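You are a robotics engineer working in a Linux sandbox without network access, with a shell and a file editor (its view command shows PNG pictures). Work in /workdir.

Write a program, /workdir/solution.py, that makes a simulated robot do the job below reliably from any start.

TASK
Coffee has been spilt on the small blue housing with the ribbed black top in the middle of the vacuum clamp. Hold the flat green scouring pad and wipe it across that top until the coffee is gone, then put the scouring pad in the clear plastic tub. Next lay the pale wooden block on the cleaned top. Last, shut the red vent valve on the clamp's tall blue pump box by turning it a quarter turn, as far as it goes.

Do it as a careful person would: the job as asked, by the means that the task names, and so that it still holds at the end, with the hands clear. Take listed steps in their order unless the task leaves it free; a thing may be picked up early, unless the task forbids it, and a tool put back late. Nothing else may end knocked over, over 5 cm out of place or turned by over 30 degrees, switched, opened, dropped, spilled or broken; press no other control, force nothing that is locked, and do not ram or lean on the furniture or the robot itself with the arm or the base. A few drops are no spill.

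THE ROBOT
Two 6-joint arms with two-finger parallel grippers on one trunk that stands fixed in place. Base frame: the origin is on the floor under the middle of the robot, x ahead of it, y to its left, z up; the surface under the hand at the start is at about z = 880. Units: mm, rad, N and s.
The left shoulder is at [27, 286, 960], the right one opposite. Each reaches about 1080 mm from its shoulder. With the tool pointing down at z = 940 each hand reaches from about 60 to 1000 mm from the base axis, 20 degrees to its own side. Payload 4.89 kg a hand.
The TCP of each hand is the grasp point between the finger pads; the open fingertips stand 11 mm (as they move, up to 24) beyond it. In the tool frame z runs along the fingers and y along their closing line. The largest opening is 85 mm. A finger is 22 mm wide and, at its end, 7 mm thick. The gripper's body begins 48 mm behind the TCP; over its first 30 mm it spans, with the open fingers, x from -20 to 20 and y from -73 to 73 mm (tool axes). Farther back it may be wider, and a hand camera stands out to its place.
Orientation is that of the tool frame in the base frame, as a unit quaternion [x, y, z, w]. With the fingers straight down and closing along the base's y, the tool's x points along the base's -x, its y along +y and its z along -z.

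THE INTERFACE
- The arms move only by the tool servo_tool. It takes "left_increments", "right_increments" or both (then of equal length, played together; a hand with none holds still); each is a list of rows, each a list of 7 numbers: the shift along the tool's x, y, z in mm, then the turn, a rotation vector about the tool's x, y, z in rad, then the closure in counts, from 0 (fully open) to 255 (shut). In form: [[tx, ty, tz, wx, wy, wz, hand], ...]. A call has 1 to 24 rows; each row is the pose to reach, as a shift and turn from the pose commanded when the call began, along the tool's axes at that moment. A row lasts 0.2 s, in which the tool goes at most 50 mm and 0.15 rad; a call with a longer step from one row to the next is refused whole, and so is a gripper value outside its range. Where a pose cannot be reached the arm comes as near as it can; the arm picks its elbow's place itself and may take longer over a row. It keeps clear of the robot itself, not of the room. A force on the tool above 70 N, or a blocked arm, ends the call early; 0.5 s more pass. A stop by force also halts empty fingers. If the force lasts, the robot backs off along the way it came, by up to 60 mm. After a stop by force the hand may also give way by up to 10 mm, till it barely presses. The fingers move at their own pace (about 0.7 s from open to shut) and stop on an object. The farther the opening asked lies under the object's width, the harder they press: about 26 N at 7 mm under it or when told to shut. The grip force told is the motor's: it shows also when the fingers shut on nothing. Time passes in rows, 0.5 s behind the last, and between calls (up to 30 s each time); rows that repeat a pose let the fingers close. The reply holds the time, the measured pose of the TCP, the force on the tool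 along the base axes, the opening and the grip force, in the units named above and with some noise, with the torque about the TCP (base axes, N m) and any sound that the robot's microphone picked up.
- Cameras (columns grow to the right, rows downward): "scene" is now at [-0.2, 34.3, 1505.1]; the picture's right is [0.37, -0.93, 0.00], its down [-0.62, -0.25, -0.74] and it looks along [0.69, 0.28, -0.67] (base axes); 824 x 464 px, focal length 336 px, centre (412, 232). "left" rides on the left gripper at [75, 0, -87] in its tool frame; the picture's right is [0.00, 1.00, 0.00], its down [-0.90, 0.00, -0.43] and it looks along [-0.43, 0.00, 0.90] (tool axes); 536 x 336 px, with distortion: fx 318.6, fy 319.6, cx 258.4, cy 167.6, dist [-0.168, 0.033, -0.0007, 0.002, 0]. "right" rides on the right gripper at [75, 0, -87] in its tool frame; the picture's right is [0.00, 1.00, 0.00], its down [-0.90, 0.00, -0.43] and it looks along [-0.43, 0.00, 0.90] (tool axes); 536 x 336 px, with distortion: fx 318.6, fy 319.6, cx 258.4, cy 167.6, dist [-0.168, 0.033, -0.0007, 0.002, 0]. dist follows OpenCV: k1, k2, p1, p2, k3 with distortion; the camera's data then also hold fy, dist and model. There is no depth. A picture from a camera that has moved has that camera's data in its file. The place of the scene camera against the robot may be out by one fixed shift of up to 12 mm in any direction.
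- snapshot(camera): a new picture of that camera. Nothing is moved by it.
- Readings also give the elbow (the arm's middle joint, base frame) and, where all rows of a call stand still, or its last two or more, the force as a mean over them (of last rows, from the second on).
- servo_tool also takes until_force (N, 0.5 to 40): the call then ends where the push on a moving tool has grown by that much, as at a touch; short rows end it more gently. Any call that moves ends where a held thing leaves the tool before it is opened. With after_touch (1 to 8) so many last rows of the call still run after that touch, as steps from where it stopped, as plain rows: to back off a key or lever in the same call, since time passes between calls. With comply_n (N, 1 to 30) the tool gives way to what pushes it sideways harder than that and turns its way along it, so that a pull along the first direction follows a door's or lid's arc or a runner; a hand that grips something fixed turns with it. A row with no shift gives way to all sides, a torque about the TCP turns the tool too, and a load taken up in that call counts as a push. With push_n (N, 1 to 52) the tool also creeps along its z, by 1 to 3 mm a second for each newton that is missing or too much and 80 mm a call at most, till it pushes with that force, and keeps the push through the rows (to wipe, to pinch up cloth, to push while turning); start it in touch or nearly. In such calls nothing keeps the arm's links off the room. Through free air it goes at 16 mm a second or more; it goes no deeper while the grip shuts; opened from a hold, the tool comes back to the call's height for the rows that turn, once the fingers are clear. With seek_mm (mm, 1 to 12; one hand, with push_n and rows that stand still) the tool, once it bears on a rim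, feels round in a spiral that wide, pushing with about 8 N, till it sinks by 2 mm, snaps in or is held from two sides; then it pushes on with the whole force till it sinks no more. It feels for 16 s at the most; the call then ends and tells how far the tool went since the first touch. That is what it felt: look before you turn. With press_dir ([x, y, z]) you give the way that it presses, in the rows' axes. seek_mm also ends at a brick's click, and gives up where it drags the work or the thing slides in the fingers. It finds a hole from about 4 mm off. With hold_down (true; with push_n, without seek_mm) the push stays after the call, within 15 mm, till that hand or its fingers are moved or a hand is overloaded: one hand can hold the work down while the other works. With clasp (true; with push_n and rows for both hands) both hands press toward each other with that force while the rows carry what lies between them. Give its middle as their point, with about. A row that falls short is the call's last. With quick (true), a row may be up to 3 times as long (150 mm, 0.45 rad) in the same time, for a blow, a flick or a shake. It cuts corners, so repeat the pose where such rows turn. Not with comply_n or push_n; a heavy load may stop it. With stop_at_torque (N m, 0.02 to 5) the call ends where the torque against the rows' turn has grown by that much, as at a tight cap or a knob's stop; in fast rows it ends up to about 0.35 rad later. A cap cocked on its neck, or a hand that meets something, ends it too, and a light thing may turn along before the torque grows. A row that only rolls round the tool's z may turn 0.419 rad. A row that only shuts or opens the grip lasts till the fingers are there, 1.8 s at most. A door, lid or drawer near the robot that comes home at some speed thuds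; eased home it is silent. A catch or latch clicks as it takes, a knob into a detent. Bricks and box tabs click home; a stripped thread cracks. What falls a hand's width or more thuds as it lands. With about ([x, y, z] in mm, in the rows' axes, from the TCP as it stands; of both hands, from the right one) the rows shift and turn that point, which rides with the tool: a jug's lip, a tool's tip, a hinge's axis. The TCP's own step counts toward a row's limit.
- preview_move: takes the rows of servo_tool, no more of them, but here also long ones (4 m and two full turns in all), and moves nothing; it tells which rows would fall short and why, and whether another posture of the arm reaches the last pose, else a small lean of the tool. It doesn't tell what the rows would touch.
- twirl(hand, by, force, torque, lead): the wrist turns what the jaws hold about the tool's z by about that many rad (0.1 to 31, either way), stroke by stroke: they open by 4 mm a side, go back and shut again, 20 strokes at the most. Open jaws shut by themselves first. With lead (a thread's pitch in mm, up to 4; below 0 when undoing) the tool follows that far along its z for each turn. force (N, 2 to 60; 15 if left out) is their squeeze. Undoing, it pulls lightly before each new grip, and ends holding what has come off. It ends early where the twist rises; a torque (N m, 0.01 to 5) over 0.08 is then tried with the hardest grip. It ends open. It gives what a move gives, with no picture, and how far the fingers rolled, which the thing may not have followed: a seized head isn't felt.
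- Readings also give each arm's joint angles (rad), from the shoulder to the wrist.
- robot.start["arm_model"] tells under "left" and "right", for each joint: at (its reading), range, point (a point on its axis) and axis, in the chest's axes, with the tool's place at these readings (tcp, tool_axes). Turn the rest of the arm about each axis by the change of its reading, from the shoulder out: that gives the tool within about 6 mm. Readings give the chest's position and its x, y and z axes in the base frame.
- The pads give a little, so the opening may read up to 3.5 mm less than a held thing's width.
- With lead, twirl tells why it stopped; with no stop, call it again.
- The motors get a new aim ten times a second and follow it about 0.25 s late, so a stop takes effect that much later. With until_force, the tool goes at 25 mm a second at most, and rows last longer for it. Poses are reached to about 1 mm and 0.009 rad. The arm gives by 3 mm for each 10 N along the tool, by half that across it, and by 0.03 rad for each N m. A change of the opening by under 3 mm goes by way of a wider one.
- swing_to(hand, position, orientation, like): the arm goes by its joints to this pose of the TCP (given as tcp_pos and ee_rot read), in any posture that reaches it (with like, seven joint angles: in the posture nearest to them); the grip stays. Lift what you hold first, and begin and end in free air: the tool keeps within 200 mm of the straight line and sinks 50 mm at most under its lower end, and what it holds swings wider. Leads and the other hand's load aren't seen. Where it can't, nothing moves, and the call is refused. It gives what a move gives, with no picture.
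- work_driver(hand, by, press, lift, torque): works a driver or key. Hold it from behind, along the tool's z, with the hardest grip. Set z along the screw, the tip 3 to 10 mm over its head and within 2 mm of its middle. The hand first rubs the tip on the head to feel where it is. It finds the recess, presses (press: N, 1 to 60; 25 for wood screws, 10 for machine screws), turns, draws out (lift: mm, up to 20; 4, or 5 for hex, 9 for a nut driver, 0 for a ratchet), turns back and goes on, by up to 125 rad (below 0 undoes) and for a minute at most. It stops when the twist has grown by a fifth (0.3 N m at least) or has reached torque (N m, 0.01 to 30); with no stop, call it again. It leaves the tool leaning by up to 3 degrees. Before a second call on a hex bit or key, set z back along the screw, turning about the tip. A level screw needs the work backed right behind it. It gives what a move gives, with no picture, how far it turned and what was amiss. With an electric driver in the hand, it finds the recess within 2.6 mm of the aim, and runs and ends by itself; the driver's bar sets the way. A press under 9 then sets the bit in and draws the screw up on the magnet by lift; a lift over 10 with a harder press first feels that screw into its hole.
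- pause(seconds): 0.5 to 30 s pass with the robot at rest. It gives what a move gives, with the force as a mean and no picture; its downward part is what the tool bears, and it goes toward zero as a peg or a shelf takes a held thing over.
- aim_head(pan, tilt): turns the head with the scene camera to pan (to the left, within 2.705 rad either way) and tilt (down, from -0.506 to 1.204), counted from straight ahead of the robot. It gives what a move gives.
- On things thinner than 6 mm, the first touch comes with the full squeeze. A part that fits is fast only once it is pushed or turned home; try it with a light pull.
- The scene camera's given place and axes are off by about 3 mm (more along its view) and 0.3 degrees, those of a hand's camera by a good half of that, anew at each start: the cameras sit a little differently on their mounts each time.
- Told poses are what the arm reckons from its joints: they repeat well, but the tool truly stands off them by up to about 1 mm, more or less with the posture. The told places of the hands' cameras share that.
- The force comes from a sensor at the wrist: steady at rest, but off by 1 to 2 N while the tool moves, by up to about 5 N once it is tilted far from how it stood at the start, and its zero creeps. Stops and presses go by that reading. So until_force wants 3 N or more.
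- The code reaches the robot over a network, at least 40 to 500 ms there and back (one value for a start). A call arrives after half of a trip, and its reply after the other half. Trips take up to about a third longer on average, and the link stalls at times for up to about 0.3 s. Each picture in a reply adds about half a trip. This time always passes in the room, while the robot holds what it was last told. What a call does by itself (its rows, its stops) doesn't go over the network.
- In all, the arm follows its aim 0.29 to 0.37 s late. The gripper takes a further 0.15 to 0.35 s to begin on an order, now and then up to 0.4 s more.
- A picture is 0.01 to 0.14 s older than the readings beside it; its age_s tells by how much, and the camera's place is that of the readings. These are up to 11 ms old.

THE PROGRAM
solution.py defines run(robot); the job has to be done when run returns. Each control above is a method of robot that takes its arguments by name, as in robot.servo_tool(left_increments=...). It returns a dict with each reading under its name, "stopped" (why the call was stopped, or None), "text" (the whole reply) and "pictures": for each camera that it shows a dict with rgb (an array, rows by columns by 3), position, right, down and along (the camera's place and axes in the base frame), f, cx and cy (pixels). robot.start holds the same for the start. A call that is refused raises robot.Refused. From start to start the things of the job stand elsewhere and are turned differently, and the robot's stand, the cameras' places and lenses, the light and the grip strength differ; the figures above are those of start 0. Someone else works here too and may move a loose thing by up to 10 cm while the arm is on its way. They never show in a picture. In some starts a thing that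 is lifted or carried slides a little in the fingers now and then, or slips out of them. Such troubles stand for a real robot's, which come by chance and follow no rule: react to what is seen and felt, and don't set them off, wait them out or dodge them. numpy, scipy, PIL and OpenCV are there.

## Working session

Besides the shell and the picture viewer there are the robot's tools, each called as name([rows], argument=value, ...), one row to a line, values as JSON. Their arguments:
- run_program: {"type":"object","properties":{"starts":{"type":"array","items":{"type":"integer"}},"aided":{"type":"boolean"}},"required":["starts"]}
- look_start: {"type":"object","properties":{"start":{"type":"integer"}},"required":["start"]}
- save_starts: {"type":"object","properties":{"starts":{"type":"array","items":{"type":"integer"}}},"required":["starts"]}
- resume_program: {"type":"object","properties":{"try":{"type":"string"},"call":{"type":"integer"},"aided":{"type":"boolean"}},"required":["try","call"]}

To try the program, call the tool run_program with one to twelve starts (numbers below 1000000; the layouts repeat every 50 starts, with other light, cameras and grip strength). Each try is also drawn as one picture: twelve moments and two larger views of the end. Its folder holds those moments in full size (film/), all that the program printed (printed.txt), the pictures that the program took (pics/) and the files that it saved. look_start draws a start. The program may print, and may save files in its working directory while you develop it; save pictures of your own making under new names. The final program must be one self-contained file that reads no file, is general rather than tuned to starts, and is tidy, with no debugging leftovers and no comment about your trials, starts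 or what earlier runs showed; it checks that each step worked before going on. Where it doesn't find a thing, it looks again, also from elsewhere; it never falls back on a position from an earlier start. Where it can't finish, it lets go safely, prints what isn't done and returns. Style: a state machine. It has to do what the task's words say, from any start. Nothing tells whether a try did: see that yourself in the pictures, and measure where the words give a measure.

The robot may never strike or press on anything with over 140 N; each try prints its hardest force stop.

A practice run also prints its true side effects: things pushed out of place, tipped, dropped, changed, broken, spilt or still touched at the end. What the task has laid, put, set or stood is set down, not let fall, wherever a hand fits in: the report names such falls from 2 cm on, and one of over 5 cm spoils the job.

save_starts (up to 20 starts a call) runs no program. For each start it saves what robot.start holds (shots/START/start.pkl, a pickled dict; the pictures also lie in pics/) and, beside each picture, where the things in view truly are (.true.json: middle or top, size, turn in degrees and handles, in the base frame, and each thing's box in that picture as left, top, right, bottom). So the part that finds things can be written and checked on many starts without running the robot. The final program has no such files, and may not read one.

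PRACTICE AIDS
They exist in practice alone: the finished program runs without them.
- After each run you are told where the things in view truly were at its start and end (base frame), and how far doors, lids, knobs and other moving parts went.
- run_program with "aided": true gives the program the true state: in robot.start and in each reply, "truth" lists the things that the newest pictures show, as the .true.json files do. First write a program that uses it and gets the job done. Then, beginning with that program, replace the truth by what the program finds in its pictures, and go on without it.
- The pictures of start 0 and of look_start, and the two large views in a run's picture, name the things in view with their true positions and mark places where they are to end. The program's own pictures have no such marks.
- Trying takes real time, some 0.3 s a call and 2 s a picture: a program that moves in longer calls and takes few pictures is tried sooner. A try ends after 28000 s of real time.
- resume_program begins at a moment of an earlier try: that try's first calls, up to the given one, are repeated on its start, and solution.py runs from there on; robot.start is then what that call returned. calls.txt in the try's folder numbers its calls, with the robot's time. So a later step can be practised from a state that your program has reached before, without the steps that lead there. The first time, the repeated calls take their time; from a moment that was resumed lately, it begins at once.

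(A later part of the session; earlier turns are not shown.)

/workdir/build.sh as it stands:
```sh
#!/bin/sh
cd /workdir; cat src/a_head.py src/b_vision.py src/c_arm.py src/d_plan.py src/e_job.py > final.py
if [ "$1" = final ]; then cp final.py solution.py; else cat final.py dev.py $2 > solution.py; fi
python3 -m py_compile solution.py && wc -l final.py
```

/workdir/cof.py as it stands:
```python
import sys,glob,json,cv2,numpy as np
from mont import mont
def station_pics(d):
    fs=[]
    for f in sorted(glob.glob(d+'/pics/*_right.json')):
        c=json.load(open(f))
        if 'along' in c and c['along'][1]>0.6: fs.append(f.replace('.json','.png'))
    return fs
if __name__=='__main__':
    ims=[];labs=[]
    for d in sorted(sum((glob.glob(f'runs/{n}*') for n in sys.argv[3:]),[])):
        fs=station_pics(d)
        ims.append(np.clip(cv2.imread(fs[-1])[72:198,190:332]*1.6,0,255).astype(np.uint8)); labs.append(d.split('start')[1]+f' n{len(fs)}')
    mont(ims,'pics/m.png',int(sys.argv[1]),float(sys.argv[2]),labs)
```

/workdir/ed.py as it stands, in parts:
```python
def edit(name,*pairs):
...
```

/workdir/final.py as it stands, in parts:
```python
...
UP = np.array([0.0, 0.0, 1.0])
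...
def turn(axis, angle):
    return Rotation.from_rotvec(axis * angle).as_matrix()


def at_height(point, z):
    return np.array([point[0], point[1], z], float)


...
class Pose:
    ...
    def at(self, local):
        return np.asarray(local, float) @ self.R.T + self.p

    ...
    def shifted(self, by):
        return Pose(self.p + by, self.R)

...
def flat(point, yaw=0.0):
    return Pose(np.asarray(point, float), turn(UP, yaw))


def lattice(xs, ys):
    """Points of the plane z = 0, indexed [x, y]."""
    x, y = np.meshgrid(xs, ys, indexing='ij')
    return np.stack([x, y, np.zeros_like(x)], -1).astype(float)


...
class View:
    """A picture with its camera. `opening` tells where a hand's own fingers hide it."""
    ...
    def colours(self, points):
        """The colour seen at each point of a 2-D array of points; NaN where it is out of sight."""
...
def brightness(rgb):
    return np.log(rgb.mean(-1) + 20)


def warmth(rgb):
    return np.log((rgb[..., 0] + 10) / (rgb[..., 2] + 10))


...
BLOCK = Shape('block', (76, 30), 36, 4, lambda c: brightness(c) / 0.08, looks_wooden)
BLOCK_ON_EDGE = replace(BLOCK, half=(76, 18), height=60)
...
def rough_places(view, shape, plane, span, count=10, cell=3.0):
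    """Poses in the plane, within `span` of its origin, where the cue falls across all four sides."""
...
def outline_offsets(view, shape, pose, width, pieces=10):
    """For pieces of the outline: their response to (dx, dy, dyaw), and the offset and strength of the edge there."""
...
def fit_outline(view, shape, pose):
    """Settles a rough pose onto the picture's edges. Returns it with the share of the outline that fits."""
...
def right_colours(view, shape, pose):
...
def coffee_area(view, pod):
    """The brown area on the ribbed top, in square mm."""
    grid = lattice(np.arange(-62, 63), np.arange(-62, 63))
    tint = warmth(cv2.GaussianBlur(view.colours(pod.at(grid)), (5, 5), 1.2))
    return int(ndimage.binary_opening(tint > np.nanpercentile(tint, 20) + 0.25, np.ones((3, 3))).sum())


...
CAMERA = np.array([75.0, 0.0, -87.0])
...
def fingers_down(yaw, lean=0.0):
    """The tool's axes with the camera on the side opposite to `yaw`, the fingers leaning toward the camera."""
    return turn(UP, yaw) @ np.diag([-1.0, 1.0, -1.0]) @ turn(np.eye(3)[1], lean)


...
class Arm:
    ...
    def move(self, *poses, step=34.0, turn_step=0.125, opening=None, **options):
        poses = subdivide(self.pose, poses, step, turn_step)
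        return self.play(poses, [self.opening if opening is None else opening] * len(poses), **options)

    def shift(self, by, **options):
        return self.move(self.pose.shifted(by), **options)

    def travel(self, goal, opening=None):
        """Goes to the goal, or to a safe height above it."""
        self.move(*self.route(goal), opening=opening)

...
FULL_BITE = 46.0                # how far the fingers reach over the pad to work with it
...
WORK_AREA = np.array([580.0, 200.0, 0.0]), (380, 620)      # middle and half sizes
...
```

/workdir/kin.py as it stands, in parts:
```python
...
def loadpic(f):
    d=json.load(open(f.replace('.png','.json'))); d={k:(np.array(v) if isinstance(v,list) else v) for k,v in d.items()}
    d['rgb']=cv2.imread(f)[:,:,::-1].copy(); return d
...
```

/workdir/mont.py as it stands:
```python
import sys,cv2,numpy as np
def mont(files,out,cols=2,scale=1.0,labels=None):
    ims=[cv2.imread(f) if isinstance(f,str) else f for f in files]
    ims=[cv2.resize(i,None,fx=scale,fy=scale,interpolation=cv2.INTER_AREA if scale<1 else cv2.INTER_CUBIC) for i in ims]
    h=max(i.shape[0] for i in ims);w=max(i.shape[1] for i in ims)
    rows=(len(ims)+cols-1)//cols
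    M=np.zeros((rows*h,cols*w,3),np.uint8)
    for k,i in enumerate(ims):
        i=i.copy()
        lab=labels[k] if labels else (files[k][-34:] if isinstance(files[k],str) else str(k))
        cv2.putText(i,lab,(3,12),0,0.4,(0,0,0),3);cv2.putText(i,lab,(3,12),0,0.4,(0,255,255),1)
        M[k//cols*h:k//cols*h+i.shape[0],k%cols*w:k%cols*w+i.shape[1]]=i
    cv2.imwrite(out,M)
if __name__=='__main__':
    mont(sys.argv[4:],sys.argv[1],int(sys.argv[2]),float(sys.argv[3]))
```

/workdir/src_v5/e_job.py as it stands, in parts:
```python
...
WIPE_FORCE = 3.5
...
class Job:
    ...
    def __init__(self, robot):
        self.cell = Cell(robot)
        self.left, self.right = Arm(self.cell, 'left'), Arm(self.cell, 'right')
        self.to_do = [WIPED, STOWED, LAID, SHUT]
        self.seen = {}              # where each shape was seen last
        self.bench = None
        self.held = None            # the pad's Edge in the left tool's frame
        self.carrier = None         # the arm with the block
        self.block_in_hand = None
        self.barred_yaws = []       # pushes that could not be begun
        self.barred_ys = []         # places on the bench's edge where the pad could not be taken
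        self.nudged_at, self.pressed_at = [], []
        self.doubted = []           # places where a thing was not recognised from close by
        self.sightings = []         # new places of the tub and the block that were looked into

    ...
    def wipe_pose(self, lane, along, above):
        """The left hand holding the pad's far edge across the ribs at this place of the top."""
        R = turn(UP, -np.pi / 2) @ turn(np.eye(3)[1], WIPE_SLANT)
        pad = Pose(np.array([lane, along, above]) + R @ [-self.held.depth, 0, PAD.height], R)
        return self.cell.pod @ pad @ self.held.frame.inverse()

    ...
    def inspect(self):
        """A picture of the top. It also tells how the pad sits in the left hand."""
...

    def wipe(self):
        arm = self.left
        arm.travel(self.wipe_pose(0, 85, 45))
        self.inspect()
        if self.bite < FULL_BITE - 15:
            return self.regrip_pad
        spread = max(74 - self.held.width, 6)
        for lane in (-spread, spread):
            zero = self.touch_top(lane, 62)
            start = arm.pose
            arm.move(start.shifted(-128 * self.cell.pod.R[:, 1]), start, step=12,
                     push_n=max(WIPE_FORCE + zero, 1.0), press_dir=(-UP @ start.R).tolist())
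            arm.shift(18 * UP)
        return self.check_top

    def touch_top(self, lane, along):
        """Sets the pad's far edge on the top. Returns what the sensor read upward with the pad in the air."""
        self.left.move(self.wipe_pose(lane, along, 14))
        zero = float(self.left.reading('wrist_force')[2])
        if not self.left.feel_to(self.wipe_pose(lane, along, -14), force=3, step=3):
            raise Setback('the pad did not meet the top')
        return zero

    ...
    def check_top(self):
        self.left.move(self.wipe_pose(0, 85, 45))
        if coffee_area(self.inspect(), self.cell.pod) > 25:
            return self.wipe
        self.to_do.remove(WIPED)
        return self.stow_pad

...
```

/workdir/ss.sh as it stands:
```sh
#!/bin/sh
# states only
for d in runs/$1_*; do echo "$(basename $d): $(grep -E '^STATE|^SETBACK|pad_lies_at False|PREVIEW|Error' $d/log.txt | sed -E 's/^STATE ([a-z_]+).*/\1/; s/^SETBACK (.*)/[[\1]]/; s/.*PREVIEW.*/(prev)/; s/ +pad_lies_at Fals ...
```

View /workdir/pics/m.png

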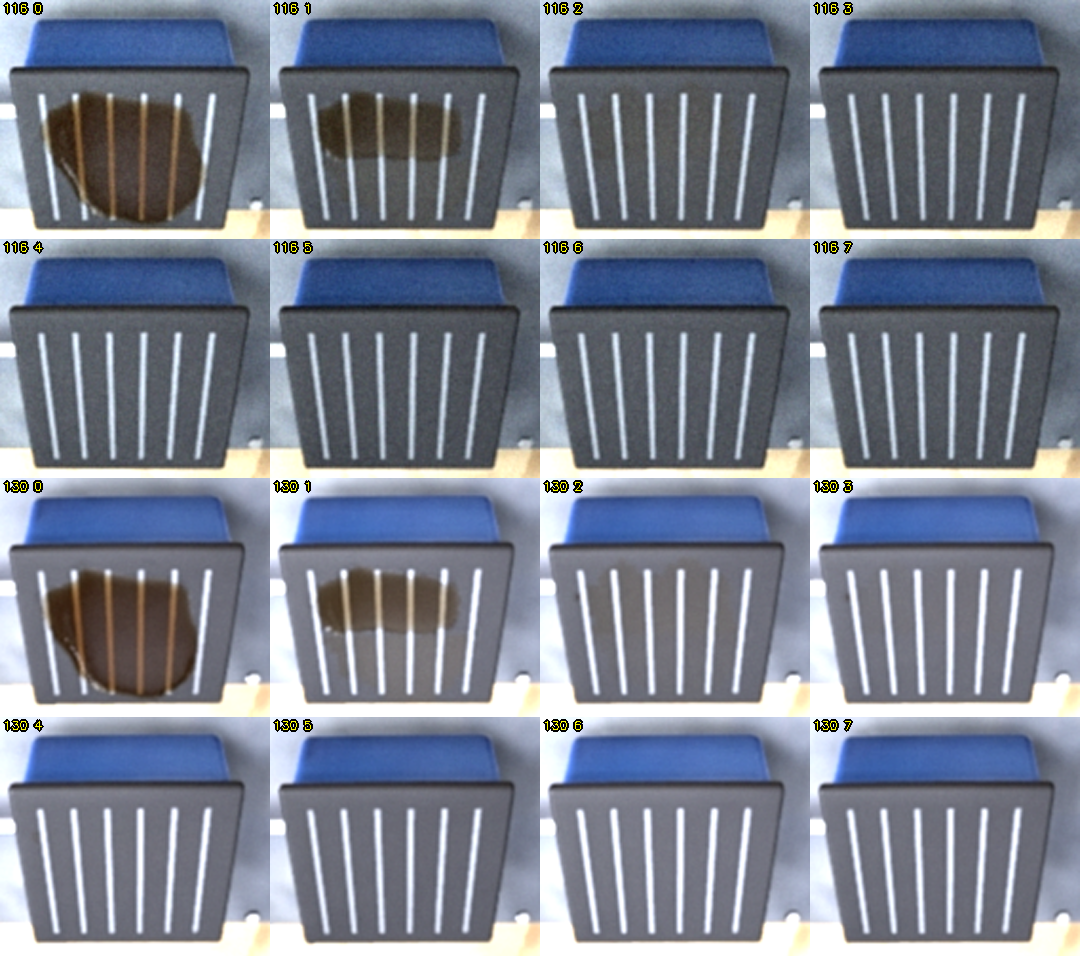

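```bash
cd /workdir && cat > t13.py <<'EOF'
from final import *
from cof import station_pics
from kin import loadpic
import glob,re
def area(view,pod,th,ys,xs=(-63,64)):
    grid = lattice(np.arange(*xs), np.arange(-69, 63))
    tint = warmth(cv2.GaussianBlur(view.colours(pod.at(grid)), (5, 5), 1.2))
    m=ndimage.binary_opening(tint > np.nanpercentile(tint, 20) + th, np.ones((3, 3)))
    return int(m[(grid[...,1]>=ys[0])&(grid[...,1]<ys[1])].sum())
for d in sorted(glob.glob('runs/03[03456]_*')):
    fs=station_pics(d)
    v=View(loadpic(fs[-1]),85.)
    R = turn(np.eye(3)[0], 0.35) @ fingers_down(np.pi / 2)
    pod=flat(at_height(v.origin-R@CAMERA-[0,-170,230],965))
    e=''
    try:
        m=re.findall(r'cam \[.*?\] \[(.*?)\]',open(d+'/log.txt').read()); v.origin=v.origin-R@np.array(m[-1].split(),float)
    except Exception: e='?'
    print(d[5:]+e,' '.join(f'{th}: rim {area(v,pod,th,(-70,-58))} in {area(v,pod,th,(-58,63))};' for th in (0.15,0.2,0.25)))
EOF
python3 t13.py
```

```text
030_start100 0.15: rim 59 in 0; 0.2: rim 33 in 0; 0.25: rim 9 in 0;
030_start103 0.15: rim 109 in 0; 0.2: rim 39 in 0; 0.25: rim 18 in 0;
030_start104 0.15: rim 391 in 0; 0.2: rim 251 in 0; 0.25: rim 172 in 0;
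030_start105 0.15: rim 257 in 0; 0.2: rim 177 in 0; 0.25: rim 117 in 0;
030_start106 0.15: rim 333 in 0; 0.2: rim 247 in 0; 0.25: rim 188 in 0;
030_start108 0.15: rim 0 in 0; 0.2: rim 0 in 0; 0.25: rim 0 in 0;
030_start110 0.15: rim 310 in 0; 0.2: rim 212 in 0; 0.25: rim 111 in 0;
030_start111 0.15: rim 0 in 0; 0.2: rim 0 in 0; 0.25: rim 0 in 0;
030_start112 0.15: rim 662 in 0; 0.2: rim 562 in 0; 0.25: rim 481 in 0;
030_start113 0.15: rim 376 in 0; 0.2: rim 296 in 0; 0.25: rim 233 in 0;
030_start114 0.15: rim 121 in 0; 0.2: rim 54 in 0; 0.25: rim 43 in 0;
030_start115 0.15: rim 162 in 0; 0.2: rim 78 in 0; 0.25: rim 15 in 0;
033_start116 0.15: rim 319 in 0; 0.2: rim 207 in 0; 0.25: rim 142 in 0;
033_start117 0.15: rim 0 in 0; 0.2: rim 0 in 0; 0.25: rim 0 in 0;
033_start120 0.15: rim 394 in 0; 0.2: rim 295 in 0; 0.25: rim 226 in 0;
033_start121 0.15: rim 273 in 0; 0.2: rim 210 in 0; 0.25: rim 156 in 0;
033_start123 0.15: rim 91 in 0; 0.2: rim 42 in 0; 0.25: rim 0 in 0;
033_start124 0.15: rim 471 in 0; 0.2: rim 367 in 0; 0.25: rim 283 in 0;
033_start126 0.15: rim 484 in 0; 0.2: rim 410 in 0; 0.25: rim 343 in 0;
033_start128 0.15: rim 293 in 0; 0.2: rim 218 in 0; 0.25: rim 159 in 0;
033_start130 0.15: rim 82 in 0; 0.2: rim 15 in 0; 0.25: rim 0 in 0;
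033_start139 0.15: rim 210 in 0; 0.2: rim 169 in 0; 0.25: rim 136 in 0;
033_start163 0.15: rim 292 in 0; 0.2: rim 178 in 0; 0.25: rim 75 in 0;
033_start179 0.15: rim 165 in 0; 0.2: rim 84 in 0; 0.25: rim 24 in 0;
034_start40? 0.15: rim 0 in 458; 0.2: rim 0 in 157; 0.25: rim 0 in 59;
034_start41? 0.15: rim 30 in 12; 0.2: rim 0 in 0; 0.25: rim 0 in 0;
034_start42? 0.15: rim 285 in 0; 0.2: rim 195 in 0; 0.25: rim 126 in 0;
034_start43? 0.15: rim 0 in 0; 0.2: rim 0 in 0; 0.25: rim 0 in 0;
034_start44? 0.15: rim 123 in 0; 0.2: rim 58 in 0; 0.25: rim 48 in 0;
034_start45? 0.15: rim 498 in 0; 0.2: rim 351 in 0; 0.25: rim 239 in 0;
034_start46? 0.15: rim 346 in 0; 0.2: rim 285 in 0; 0.25: rim 218 in 0;
034_start47? 0.15: rim 93 in 0; 0.2: rim 21 in 0; 0.25: rim 0 in 0;
034_start48? 0.15: rim 36 in 440; 0.2: rim 0 in 87; 0.25: rim 0 in 0;
034_start49? 0.15: rim 68 in 323; 0.2: rim 30 in 51; 0.25: rim 0 in 0;
035_start116 0.15: rim 0 in 0; 0.2: rim 0 in 0; 0.25: rim 0 in 0;
036_start130 0.15: rim 0 in 0; 0.2: rim 0 in 0; 0.25: rim 0 in 0;
```

```bash
cd /workdir && python3 - <<'EOF'
from ed import edit
edit('b_vision',
'''    """The brown area on the ribbed top, in square mm."""
    grid = lattice(np.arange(-62, 63), np.arange(-62, 63))
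''', '''    """The brown area on the ribbed top, in square mm, short of the rims behind which the bench shows."""
    grid = lattice(np.arange(-63, 64), np.arange(-69, 62))
''', 'np.nanpercentile(tint, 20) + 0.25', 'np.nanpercentile(tint, 20) + 0.18')
edit('e_job',
('    def wipe(self):', '    def touch_top(self'),
'''    def wipe(self):
        self.left.travel(self.wipe_pose(0, 85, 45))
        self.inspect()
        if self.bite < FULL_BITE - 15:
            return self.regrip_pad
        self.stroke(0, (62, -5), step=3)        # slowly inward: the puddle is soaked up, not pushed over the rim
        self.stroke(0, (-62, 5), step=3)
        spread = max(74 - self.held.width, 6)
        for (farthest, step), lane in product(((-52, 7), (-66, 11)), (-spread, spread)):
            self.stroke(lane, (62, farthest, 62), step)
        return self.check_top

    def stroke(self, lane, stops, step):
        """Presses the pad's edge on the top at the first stop and draws it along the ribs through the others."""
        arm = self.left
        zero = self.touch_top(lane, stops[0])
        start = arm.pose
        arm.move(*(start.shifted((stop - stops[0]) * self.cell.pod.R[:, 1]) for stop in stops[1:]), step=step,
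                 push_n=max(WIPE_FORCE + zero, 1.0), press_dir=(-UP @ start.R).tolist())
        arm.shift(18 * UP)

''',
'''        if coffee_area(self.inspect(), self.cell.pod) > 25:
            return self.wipe
''', '''        before, self.stain = self.stain, coffee_area(self.inspect(), self.cell.pod)
        if self.stain > 150 or 15 < self.stain < 0.7 * before:      # a speck that wiping doesn't shrink is no coffee
            return self.wipe
''',
'''        self.carrier = None         # the arm with the block
''', '''        self.stain = np.inf         # the brown area after the last wipe
        self.carrier = None         # the arm with the block
''')
EOF
grep -n "def touch_top" -B2 -A3 src/e_job.py; ./build.sh dev
```

```text
317-        arm.shift(18 * UP)
318-
319:    def touch_top(self, lane, along):
320-        """Sets the pad's far edge on the top. Returns what the sensor read upward with the pad in the air."""
321-        self.left.move(self.wipe_pose(lane, along, 14))
322-        zero = float(self.left.reading('wrist_force')[2])
1514 final.py
```

run_program(starts=[95,97,162,90,161,176], aided=true)

```text
start 95: the program ran to its end; ended at 291 s after 137 calls; force stops 0; side effects: none; picture: runs/037_start95/film.png
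truly, at the start (base frame, mm): scouring pad middle [352.0, 177.0, 885.0], turned 97.0 degrees; plastic drip tub middle [552.0, 416.0, 905.0], turned -147.0 degrees; pine offcut middle [595.0, 90.0, 898.0], turned 84.0 degrees; vacuum clamp pod top [508.0, -210.0, 965.0], turned -90.0 degrees; vacuum clamp vent valve middle [773.0, -260.0, 1061.0], turned to 90.0 degrees (shut 0.0, open 90.0); vacuum clamp switch middle [333.0, -130.0, 916.0], slid to 0.0 (shut 0.0, open 14.0)
truly, at the end (base frame, mm): scouring pad middle [558.0, 419.0, 912.0], turned -150.0 degrees; plastic drip tub middle [551.0, 418.0, 905.0], turned -147.0 degrees; pine offcut middle [509.0, -211.0, 983.0], turned 0.0 degrees; vacuum clamp pod top [508.0, -210.0, 965.0], turned -90.0 degrees; vacuum clamp vent valve middle [773.0, -260.0, 1061.0], turned to -0.0 degrees (shut 0.0, open 90.0); bare fibreboard door middle [508.0, -724.0, 925.0], turned -88.0 degrees; bare fibreboard door middle [508.0, -722.0, 907.0], turned -89.0 degrees
truly, parts that move: vacuum clamp vent valve turns from 0 (shut) to 90 (open) degrees: 90 at the start, 0 to 90 on the way, -0 at the end; vacuum clamp switch slides from 0 (shut) to 14 (open) mm: 0 at the start, 0 to 0 on the way, 0 at the end; cabinet hinge arm turns from 0 (shut) to 100 (open) degrees: -0 at the start, -0 to -0 on the way, -0 at the end; cabinet hinge arm turns from 0 (shut) to 100 (open) degrees: -0 at the start, -0 to -0 on the way, -0 at the end; cabinet hinge arm turns from 0 (shut) to 100 (open) degrees: -0 at the start, -0 to -0 on the way, -0 at the end; cabinet hinge arm turns from 0 (shut) to 100 (open) degrees: -0 at the start, -0 to -0 on the way, -0 at the end; cabinet hinge arm turns from 0 (shut) to 100 (open) degrees: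 -0 at the start, -0 to -0 on the way, -0 at the end; cabinet hinge arm turns from 0 (shut) to 100 (open) degrees: -0 at the start, -0 to -0 on the way, -0 at the end
The job is done.

start 97: the program ran to its end; ended at 315 s after 143 calls; force stops 0; side effects: none; picture: runs/037_start97/film.png
truly, at the start (base frame, mm): scouring pad middle [410.0, 31.0, 885.0], turned 11.0 degrees; plastic drip tub middle [470.0, 477.0, 905.0], turned 143.0 degrees; pine offcut middle [922.0, 95.0, 898.0], turned 43.0 degrees; vacuum clamp pod top [558.0, -210.0, 965.0], turned -90.0 degrees; vacuum clamp vent valve middle [823.0, -260.0, 1061.0], turned to 90.0 degrees (shut 0.0, open 90.0); vacuum clamp switch middle [383.0, -130.0, 916.0], slid to 0.0 (shut 0.0, open 14.0)
truly, at the end (base frame, mm): scouring pad middle [483.0, 468.0, 914.0], turned 144.0 degrees; plastic drip tub middle [468.0, 478.0, 905.0], turned 143.0 degrees; pine offcut middle [559.0, -209.0, 983.0], turned 30.0 degrees; vacuum clamp pod top [558.0, -210.0, 965.0], turned -90.0 degrees; vacuum clamp vent valve middle [823.0, -260.0, 1061.0], turned to 0.0 degrees (shut 0.0, open 90.0); bare fibreboard door middle [558.0, -724.0, 925.0], turned -88.0 degrees
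truly, parts that move: vacuum clamp vent valve turns from 0 (shut) to 90 (open) degrees: 90 at the start, -0 to 90 on the way, 0 at the end; vacuum clamp switch slides from 0 (shut) to 14 (open) mm: 0 at the start, 0 to 0 on the way, 0 at the end; cabinet hinge arm turns from 0 (shut) to 100 (open) degrees: -0 at the start, -0 to -0 on the way, -0 at the end; cabinet hinge arm turns from 0 (shut) to 100 (open) degrees: -0 at the start, -0 to -0 on the way, -0 at the end; cabinet hinge arm turns from 0 (shut) to 100 (open) degrees: -0 at the start, -0 to -0 on the way, -0 at the end; cabinet hinge arm turns from 0 (shut) to 100 (open) degrees: -0 at the start, -0 to -0 on the way, -0 at the end; cabinet hinge arm turns from 0 (shut) to 100 (open) degrees: -0 at the start, -0 to -0 on the way, -0 at the end; cabinet hinge arm turns from 0 (shut) to 100 (open) degrees: -0 at the start, -0 to -0 on the way, -0 at the end
The job is done.

start 162: the program ran to its end; ended at 1082 s after 561 calls; force stops 0; side effects: none; picture: runs/037_start162/film.png
truly, at the start (base frame, mm): scouring pad middle [391.0, 111.0, 885.0], turned -103.0 degrees; plastic drip tub middle [426.0, 315.0, 905.0], turned -159.0 degrees; pine offcut middle [790.0, -76.0, 898.0], turned -5.0 degrees; vacuum clamp pod top [458.0, -260.0, 965.0], turned -90.0 degrees; vacuum clamp vent valve middle [723.0, -310.0, 1061.0], turned to 90.0 degrees (shut 0.0, open 90.0); vacuum clamp switch middle [283.0, -180.0, 916.0], slid to 0.0 (shut 0.0, open 14.0)
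truly, at the end (base frame, mm): scouring pad middle [435.0, 317.0, 912.0], turned 18.0 degrees; plastic drip tub middle [426.0, 317.0, 905.0], turned -160.0 degrees; pine offcut middle [847.0, -1.0, 898.0], turned 7.0 degrees; vacuum clamp pod top [458.0, -260.0, 965.0], turned -90.0 degrees; vacuum clamp vent valve middle [723.0, -310.0, 1061.0], turned to 90.0 degrees (shut 0.0, open 90.0); cabinet hinge arm middle [712.0, 350.0, 904.0], turned to -0.0 degrees (shut 0.0, open 100.0); bare fibreboard door middle [458.0, -774.0, 925.0], turned -88.0 degrees; cabinet hinge arm middle [712.0, 249.0, 904.0], turned to -0.0 degrees (shut 0.0, open 100.0)
truly, parts that move: vacuum clamp vent valve turns from 0 (shut) to 90 (open) degrees: 90 at the start, 90 to 90 on the way, 90 at the end; vacuum clamp switch slides from 0 (shut) to 14 (open) mm: 0 at the start, 0 to 0 on the way, 0 at the end; cabinet hinge arm turns from 0 (shut) to 100 (open) degrees: -0 at the start, -0 to -0 on the way, -0 at the end; cabinet hinge arm turns from 0 (shut) to 100 (open) degrees: -0 at the start, -0 to -0 on the way, -0 at the end; cabinet hinge arm turns from 0 (shut) to 100 (open) degrees: -0 at the start, -0 to -0 on the way, -0 at the end; cabinet hinge arm turns from 0 (shut) to 100 (open) degrees: -0 at the start, -0 to -0 on the way, -0 at the end; cabinet hinge arm turns from 0 (shut) to 100 (open) degrees: -0 at the start, -0 to -0 on the way, -0 at the end; cabinet hinge arm turns from 0 (shut) to 100 (open) degrees: -0 at the start, -0 to -0 on the way, -0 at the end
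take_block: the fingers missed the block
find_block: the block is nowhere to be seen
find_block: the block is nowhere to be seen
find_block: the block is nowhere to be seen
find_block: the block is nowhere to be seen
Not done: laying the block on the top, shutting the vent valve

start 90: the program ran to its end; ended at 297 s after 138 calls; force stops 0; side effects: none; picture: runs/037_start90/film.png
truly, at the start (base frame, mm): scouring pad middle [333.0, 127.0, 885.0], turned 105.0 degrees; plastic drip tub middle [485.0, 327.0, 905.0], turned -142.0 degrees; pine offcut middle [765.0, 105.0, 898.0], turned 100.0 degrees; vacuum clamp pod top [458.0, -160.0, 965.0], turned -90.0 degrees; vacuum clamp vent valve middle [723.0, -210.0, 1061.0], turned to 90.0 degrees (shut 0.0, open 90.0); vacuum clamp switch middle [283.0, -80.0, 916.0], slid to 0.0 (shut 0.0, open 14.0)
truly, at the end (base frame, mm): scouring pad middle [492.0, 334.0, 912.0], turned -147.0 degrees; plastic drip tub middle [481.0, 330.0, 905.0], turned -144.0 degrees; pine offcut middle [459.0, -161.0, 983.0], turned 180.0 degrees; vacuum clamp pod top [458.0, -160.0, 965.0], turned -90.0 degrees; vacuum clamp vent valve middle [723.0, -210.0, 1061.0], turned to -0.0 degrees (shut 0.0, open 90.0); bare fibreboard door middle [458.0, -674.0, 925.0], turned -88.0 degrees; bare fibreboard door middle [458.0, -672.0, 907.0], turned -89.0 degrees; bare fibreboard door middle [458.0, -670.0, 889.0], turned -90.0 degrees; cabinet hinge arm middle [711.0, 350.0, 904.0], turned to -0.0 degrees (shut 0.0, open 100.0)
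truly, parts that move: vacuum clamp vent valve turns from 0 (shut) to 90 (open) degrees: 90 at the start, -0 to 90 on the way, -0 at the end; vacuum clamp switch slides from 0 (shut) to 14 (open) mm: 0 at the start, 0 to 0 on the way, 0 at the end; cabinet hinge arm turns from 0 (shut) to 100 (open) degrees: -0 at the start, -0 to -0 on the way, -0 at the end; cabinet hinge arm turns from 0 (shut) to 100 (open) degrees: -0 at the start, -0 to -0 on the way, -0 at the end; cabinet hinge arm turns from 0 (shut) to 100 (open) degrees: -0 at the start, -0 to -0 on the way, -0 at the end; cabinet hinge arm turns from 0 (shut) to 100 (open) degrees: -0 at the start, -0 to -0 on the way, -0 at the end; cabinet hinge arm turns from 0 (shut) to 100 (open) degrees: -0 at the start, -0 to -0 on the way, -0 at the end; cabinet hinge arm turns from 0 (shut) to 100 (open) degrees: -0 at the start, -0 to -0 on the way, -0 at the end
The job is done.

start 161: the program ran to its end; ended at 274 s after 128 calls; force stops 0; side effects: none; picture: runs/037_start161/film.png
truly, at the start (base frame, mm): scouring pad middle [346.0, 114.0, 885.0], turned -35.0 degrees; plastic drip tub middle [533.0, 530.0, 905.0], turned 20.0 degrees; pine offcut middle [527.0, 117.0, 898.0], turned 114.0 degrees; vacuum clamp pod top [508.0, -210.0, 965.0], turned -90.0 degrees; vacuum clamp vent valve middle [773.0, -260.0, 1061.0], turned to 90.0 degrees (shut 0.0, open 90.0); vacuum clamp switch middle [333.0, -130.0, 916.0], slid to 0.0 (shut 0.0, open 14.0)
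truly, at the end (base frame, mm): scouring pad middle [534.0, 533.0, 907.0], turned 20.0 degrees; plastic drip tub middle [532.0, 532.0, 905.0], turned 20.0 degrees; pine offcut middle [507.0, -210.0, 983.0], turned 180.0 degrees; vacuum clamp pod top [508.0, -210.0, 965.0], turned -90.0 degrees; vacuum clamp vent valve middle [773.0, -260.0, 1061.0], turned to -0.0 degrees (shut 0.0, open 90.0); bare fibreboard door middle [508.0, -724.0, 925.0], turned -88.0 degrees; bare fibreboard door middle [508.0, -722.0, 907.0], turned -89.0 degrees
truly, parts that move: vacuum clamp vent valve turns from 0 (shut) to 90 (open) degrees: 90 at the start, -0 to 90 on the way, -0 at the end; vacuum clamp switch slides from 0 (shut) to 14 (open) mm: 0 at the start, 0 to 0 on the way, 0 at the end; cabinet hinge arm turns from 0 (shut) to 100 (open) degrees: -0 at the start, -0 to -0 on the way, -0 at the end; cabinet hinge arm turns from 0 (shut) to 100 (open) degrees: -0 at the start, -0 to -0 on the way, -0 at the end; cabinet hinge arm turns from 0 (shut) to 100 (open) degrees: -0 at the start, -0 to -0 on the way, -0 at the end; cabinet hinge arm turns from 0 (shut) to 100 (open) degrees: -0 at the start, -0 to -0 on the way, -0 at the end; cabinet hinge arm turns from 0 (shut) to 100 (open) degrees: -0 at the start, -0 to -0 on the way, -0 at the end; cabinet hinge arm turns from 0 (shut) to 100 (open) degrees: -0 at the start, -0 to -0 on the way, -0 at the end
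The job is done.

start 176: the program ran to its end; ended at 371 s after 163 calls; force stops 0; side effects: none; picture: runs/037_start176/film.png
truly, at the start (base frame, mm): scouring pad middle [340.0, 439.0, 885.0], turned -82.0 degrees; plastic drip tub middle [531.0, 674.0, 905.0], turned -157.0 degrees; pine offcut middle [584.0, 276.0, 898.0], turned 81.0 degrees; vacuum clamp pod top [508.0, -160.0, 965.0], turned -90.0 degrees; vacuum clamp vent valve middle [773.0, -210.0, 1061.0], turned to 90.0 degrees (shut 0.0, open 90.0); vacuum clamp switch middle [333.0, -80.0, 916.0], slid to 0.0 (shut 0.0, open 14.0)
truly, at the end (base frame, mm): scouring pad middle [539.0, 676.0, 912.0], turned 20.0 degrees; plastic drip tub middle [531.0, 676.0, 905.0], turned -158.0 degrees; pine offcut middle [506.0, -160.0, 983.0], turned -180.0 degrees; vacuum clamp pod top [508.0, -160.0, 965.0], turned -90.0 degrees; vacuum clamp vent valve middle [773.0, -210.0, 1061.0], turned to 0.0 degrees (shut 0.0, open 90.0); bare fibreboard door middle [508.0, -674.0, 925.0], turned -88.0 degrees; bare fibreboard door middle [508.0, -672.0, 907.0], turned -89.0 degrees; bare fibreboard door middle [508.0, -670.0, 889.0], turned -90.0 degrees
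truly, parts that move: vacuum clamp vent valve turns from 0 (shut) to 90 (open) degrees: 90 at the start, -0 to 90 on the way, 0 at the end; vacuum clamp switch slides from 0 (shut) to 14 (open) mm: 0 at the start, 0 to 0 on the way, 0 at the end; cabinet hinge arm turns from 0 (shut) to 100 (open) degrees: -0 at the start, -0 to -0 on the way, -0 at the end; cabinet hinge arm turns from 0 (shut) to 100 (open) degrees: -0 at the start, -0 to -0 on the way, -0 at the end; cabinet hinge arm turns from 0 (shut) to 100 (open) degrees: -0 at the start, -0 to -0 on the way, -0 at the end; cabinet hinge arm turns from 0 (shut) to 100 (open) degrees: -0 at the start, -0 to -0 on the way, -0 at the end; cabinet hinge arm turns from 0 (shut) to 100 (open) degrees: -0 at the start, -0 to -0 on the way, -0 at the end; cabinet hinge arm turns from 0 (shut) to 100 (open) degrees: -0 at the start, -0 to -0 on the way, -0 at the end
lay_block: it slipped out of the left hand
The job is done.
```

```bash
cd /workdir && ./build.sh final; ./ss.sh 037; for d in runs/037_*; do echo $d $(grep -E "coffee_area|HELD" $d/log.txt | sed -E 's/ cam.*//; s/ +/ /g'); done; python3 cof.py 3 2.4 037
```

```text
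1514 final.py
037_start161: S T W TUB B check_block V clear_hands 
037_start162: S S T W TUB find_block take_block find_block take_block find_block take_block find_block take_block [[Setback the fingers missed the block]] find_block tip_block find_block [[Setback the block is nowhere to be seen]] find_block tip_block find_block tip_block find_block tip_block find_block [[Setback the block is nowhere to be seen]] find_block tip_block find_block [[Setback the block is nowhere to be seen]] find_block tip_block find_block [[Setback the block is nowhere to be seen]] find_block tip_block find_block tip_block give_up clear_hands 
037_start176: S S T W TUB B [[SLIP]] B check_block V clear_hands 
037_start90: S S T W TUB B check_block V clear_hands 
037_start95: S S T W TUB B check_block V clear_hands 
037_start97: S T W TUB find_block take_block B check_block V clear_hands 
runs/037_start161 HELD d50 [-14.6 4.5 28.4] turn 0.1 HELD d50 [-14.6 4.5 37.3] turn -1.9 HELD d50 [-14.7 4.5 39. ] turn -3.0 coffee_area 0 HELD d50 [-15.5 4.5 32. ] turn -3.0
runs/037_start162 HELD d50 [-0.2 4.5 28.3] turn -0.4 HELD d50 [ 1.2 4.5 34.9] turn -0.7 HELD d50 [ 1.1 4.5 35.9] turn -1.1 coffee_area 0 HELD d50 [ 1. 4.5 29.2] turn -1.3
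runs/037_start176 HELD d50 [ 0.2 4.5 28.4] turn 0.1 HELD d50 [ 0.3 4.5 35.9] turn 0.1 HELD d50 [-0.1 4.5 36.6] turn 0.1 coffee_area 0 HELD d50 [-0.3 4.5 31.9] turn 0.1
runs/037_start90 HELD d50 [-0.1 4.5 28.3] turn 0.3 HELD d50 [ 0.3 4.5 35.3] turn 0.4 HELD d50 [-0.2 4.5 36.2] turn 0.5 coffee_area 0 HELD d50 [-0.2 4.5 28.5] turn 0.8
runs/037_start95 HELD d50 [-0.6 4.5 28.1] turn -0.2 HELD d50 [ 0. 4.5 35.3] turn -1.3 HELD d50 [ 0.3 4.5 33.2] turn -1.1 coffee_area 0 HELD d50 [ 0.6 4.5 26.6] turn -1.1
runs/037_start97 HELD d75 [-0.2 4.5 53.4] turn 0.0 HELD d75 [ 1.1 4.5 64.4] turn -0.9 HELD d75 [ 1.2 4.5 67.5] turn -1.1 coffee_area 0 HELD d75 [ 1.4 4.5 63.3] turn -1.1
```

View /workdir/pics/m.png

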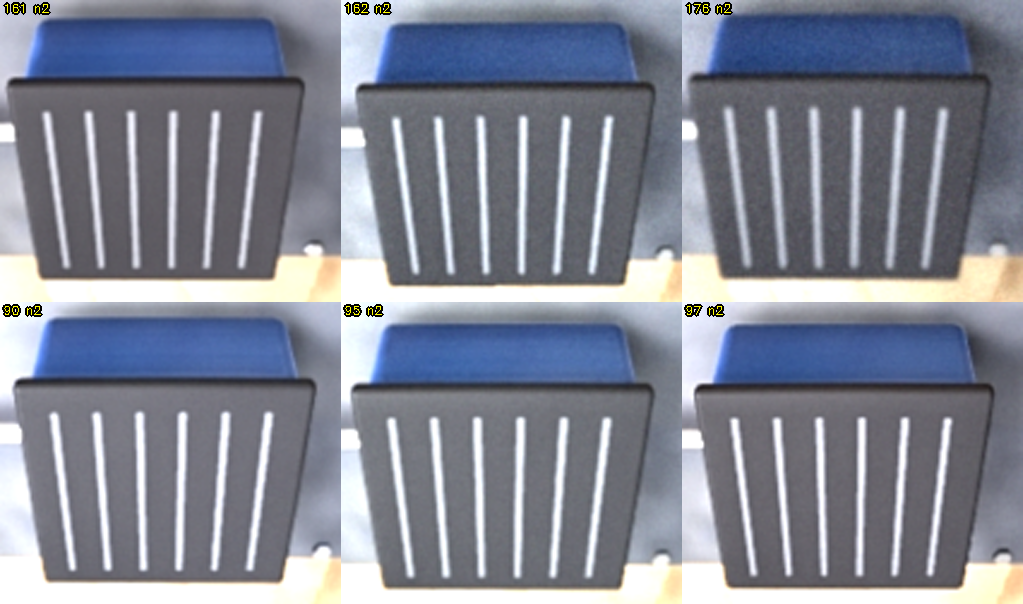

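```bash
cd /workdir && rm -rf src_v6 && cp -r src src_v6; awk '/STATE find_block/{f=1} f' runs/037_start162/log.txt | sed -E 's/pad \[.*blk/blk/; s/ tub \[.*//; s/ +/ /g' | head -62 | cut -c1-130; ls runs/037_start162/pics | grep png | sed -n '18,34p' | tr '\n' ' '
```

```text
STATE find_block #110 t250.5
 #111 t255.1 l n16 [500.8, 328.8, 1289.7] F [0.2, 0.3, 0.0] w 85.2 
 #113 t261.1 r n24 [757.8, -130.8, 1138.2] F [1.6, 0.0, 0.3] w 85.2 
 #114 t263.2 r n6 [766.6, -38.6, 1050.0] F [0.1, -1.3, 0.9] w 85.2 
 #115 snap right blk [790.0, -76.0, 898.0] y-5.0 t0
 locate block (789.4,-77.1,916.0) 174.6 q1.00 ERR [-0.6 -1.1 0. ]
STATE take_block #115 t263.2
 #117 t269.6 r n21 [789.8, -77.0, 1082.7] F [-0.1, 0.7, 0.1] w 75.2 
 #118 t275.2 r n24 {'until_force': 5.0} [789.6, -76.2, 966.5] F [0.8, 0.5, 0.4] w 75.2 
 #119 t276.6 r n2 {'until_force': 5.0} [789.7, -77.4, 955.5] F [0.2, 0.4, 0.1] w 75.2 
 #120 snap right blk [847.0, -1.0, 898.0] y7.0 t0
 still_at block False q0.35 [-1.1 2.9 0. ]
STATE find_block #120 t276.6
 #122 t282.1 r n19 [788.5, -121.2, 1089.9] F [0.2, 1.4, -1.0] w 85.2 
 #123 snap right blk [847.0, -1.0, 898.0] y7.0 t0
 locate block None 
 locate block None 
 locate block None 
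 locate block None 
 locate block None 
 locate block None 
 locate block None 
 locate block None 
 locate block None 
 locate block None 
 locate block None 
 locate block None 
 #124 t289.1 r n23 [381.3, -520.8, 1279.5] F [0.7, 0.2, -0.4] w 85.2 
 #126 snap scene blk [847.0, -1.0, 898.0] y7.0 t0
 locate block None 
 locate block (704.1,106.4,926.0) 94.4 q0.62 ERR [-142.9 107.4 10. ]
 #128 t295.5 l n16 [703.4, 61.9, 1060.2] F [-0.2, 1.3, 0.4] w 85.2 
 #129 snap left blk [847.0, -1.0, 898.0] y7.0 t0
 locate block None 
 locate block None 
 locate block None 
 locate block None 
 locate block None 
 locate block None 
 locate block None 
 locate block None 
 locate block None 
 locate block None 
 locate block None 
 locate block None 
 #131 t300.2 l n10 [450.1, 55.4, 1172.9] F [0.0, 0.9, 0.0] w 85.2 
 #132 snap left blk [847.0, -1.0, 898.0] y7.0 t0
 locate block None 
 locate block None 
 locate block None 
 locate block (506.2,-22.2,940.0) 95.5 q0.66 ERR [-340.8 -21.2 12. ]
 #134 t303.5 l n6 [506.4, -66.4, 1074.0] F [-0.6, 1.2, 0.5] w 85.2 
 #135 snap left blk [847.0, -1.0, 898.0] y7.0 t0
 locate block None 
 locate block None 
 locate block None 
 locate block None 
 locate block None 
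 locate block None 
 locate block (287.6,-44.8,916.0) 91.6 q0.61 ERR [-559.4 -43.8 0. ]
 #137 t307.3 l n8 [310.4, -82.7, 1049.2] F [-0.7, 0.1, 0.2] w 85.2 
 #138 snap left blk [847.0, -1.0, 898.0] y7.0 t0
061_left.png 067_left.png 074_left.png 086_right.png 120_right.png 126_left.png 128_scene.png 137_left.png 143_right.png 149_right.png 152_right.png 156_scene.png 159_left.png 162_left.png 165_left.png 169_left.png 173_left.png 
```

```bash
cd /workdir && P=runs/037_start162/pics; python3 mont.py pics/m.png 2 1.0 $P/152_right.png $P/159_left.png $P/165_left.png $P/169_left.png; grep -E "locate block \(" runs/037_start162/log.txt | awk '{print $5}' | sort | uniq -c | tr '\n' ' '
```

```text
      1 q0.00       1 q0.33       1 q0.42       1 q0.46       1 q0.48       1 q0.52       1 q0.54       2 q0.56       1 q0.57       1 q0.58       2 q0.59       6 q0.60       3 q0.61       8 q0.62       5 q0.63       1 q0.64       8 q0.65       4 q0.66       2 q0.67       8 q0.68       6 q0.69       3 q0.70       2 q0.71       2 q0.72       1 q0.73       1 q0.75       1 q0.76       1 q0.78       7 q1.00 
```

View /workdir/pics/m.png

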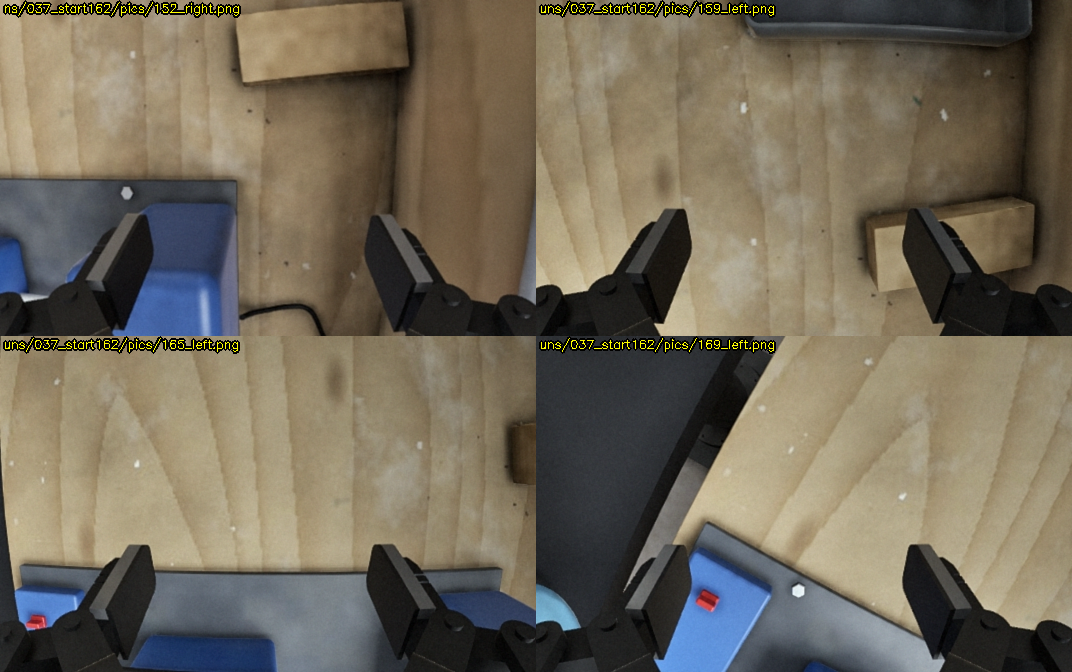

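```bash
cd /workdir && nproc && cat > bds.py <<'EOF'
"""dataset of (picture, opening, true block centre, yaw) from aided runs"""
import glob,re,os,numpy as np
def items(pats=('02[2-8]','03[0237]')):
    out=[]
    for d in sorted(sum((glob.glob(f'runs/{p}_*') for p in pats),[])):
        if not os.path.exists(d+'/log.txt'): continue
        snaps=[];w={'l':85.,'r':85.}
        for l in open(d+'/log.txt'):
            m=re.match(r'\s+#\d+ t\S+ ([lr]) n.* w ([\d.]+)',l)
            if m: w[m[1]]=float(m[2])
            m=re.search(r'snap (left|right) .*blk \[(.*?)\] y(\S+) t(\d+)',l)
            if m: snaps.append((m[1],w[m[1][0]],np.array(m[2].split(','),float),float(m[3])))
            elif re.search('snap (left|right)',l): snaps.append(None)
        fs=sorted(f for f in glob.glob(d+'/pics/*.png') if '/000_' not in f)
        if sum('scene' not in f for f in fs)!=len(snaps): continue
        k=0;ns=0
        for f in fs:
            if 'scene' in f:
                ns+=1; s=snaps[min(k,len(snaps)-1)]
                if s and (ns==2 or '037_start162' in d and k>14): out.append((f,None,s[2],s[3]))
            else:
                if snaps[k]: out.append((f,*snaps[k][1:]))
                k+=1
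    return out
EOF
cat > t14.py <<'EOF'
import os; os.environ['OMP_NUM_THREADS']=os.environ['OPENBLAS_NUM_THREADS']='1'
from final import *
from kin import loadpic
from bds import items
import pickle,multiprocessing as mp
cv2.setNumThreads(1)
def one(it):
    f,op,c,yaw=it; v=View(loadpic(f),op); out=[]
    if op is None: mid,span=WORK_AREA
    else:
        if v.axes[2][2]>-0.97: return []
        mid,span=v.origin,(330,330)
    for shape in (BLOCK,BLOCK_ON_EDGE):
        z=(880 if c[2]<950 or shape is not BLOCK else 965)+shape.height
        for p in rough_places(v,shape,flat(at_height(mid,z)),span):
            pose,share=fit_outline(v,shape,p)
            if share<0.45: continue
            grid = lattice(np.arange(-shape.half[0] - 30, shape.half[0] + 31, 4), np.arange(-shape.half[1] - 30, shape.half[1] + 31, 4))
            col = v.colours(pose.at(grid)); b=(np.abs(grid[..., :2]) - shape.half).max(-1); seen=np.isfinite(col[...,0])
            ins,ar=col[seen&(b<-6)],col[seen&(b>10)]
            if len(ins)<20 or len(ar)<20: continue
            st=outline_offsets(v,shape,pose,3.0)[2]
            out.append(dict(f=f,scene=op is None,edge=shape is not BLOCK,err=np.hypot(*(pose.p-c)[:2]),share=share,ok=right_colours(v,shape,pose),
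                rng=np.diff(np.percentile(brightness(ins),[4,96]))[0],warm=np.median(warmth(ins)),dwarm=np.median(warmth(ins))-np.median(warmth(ar)),
                s50=np.nanmedian(st),s25=np.nanpercentile(st,25),off=np.hypot(*(pose.p-v.origin)[:2]),h=v.origin[2]-z))
    return out
if __name__=='__main__':
    I=items(); print(len(I))
    with mp.Pool() as P: R=sum(P.map(one,I,8),[])
    pickle.dump(R,open('blk.pkl','wb'))
EOF
time timeout 560 python3 t14.py
```

```text
2
2194
real	2m30.986s
user	4m52.622s
sys	0m1.476s
```

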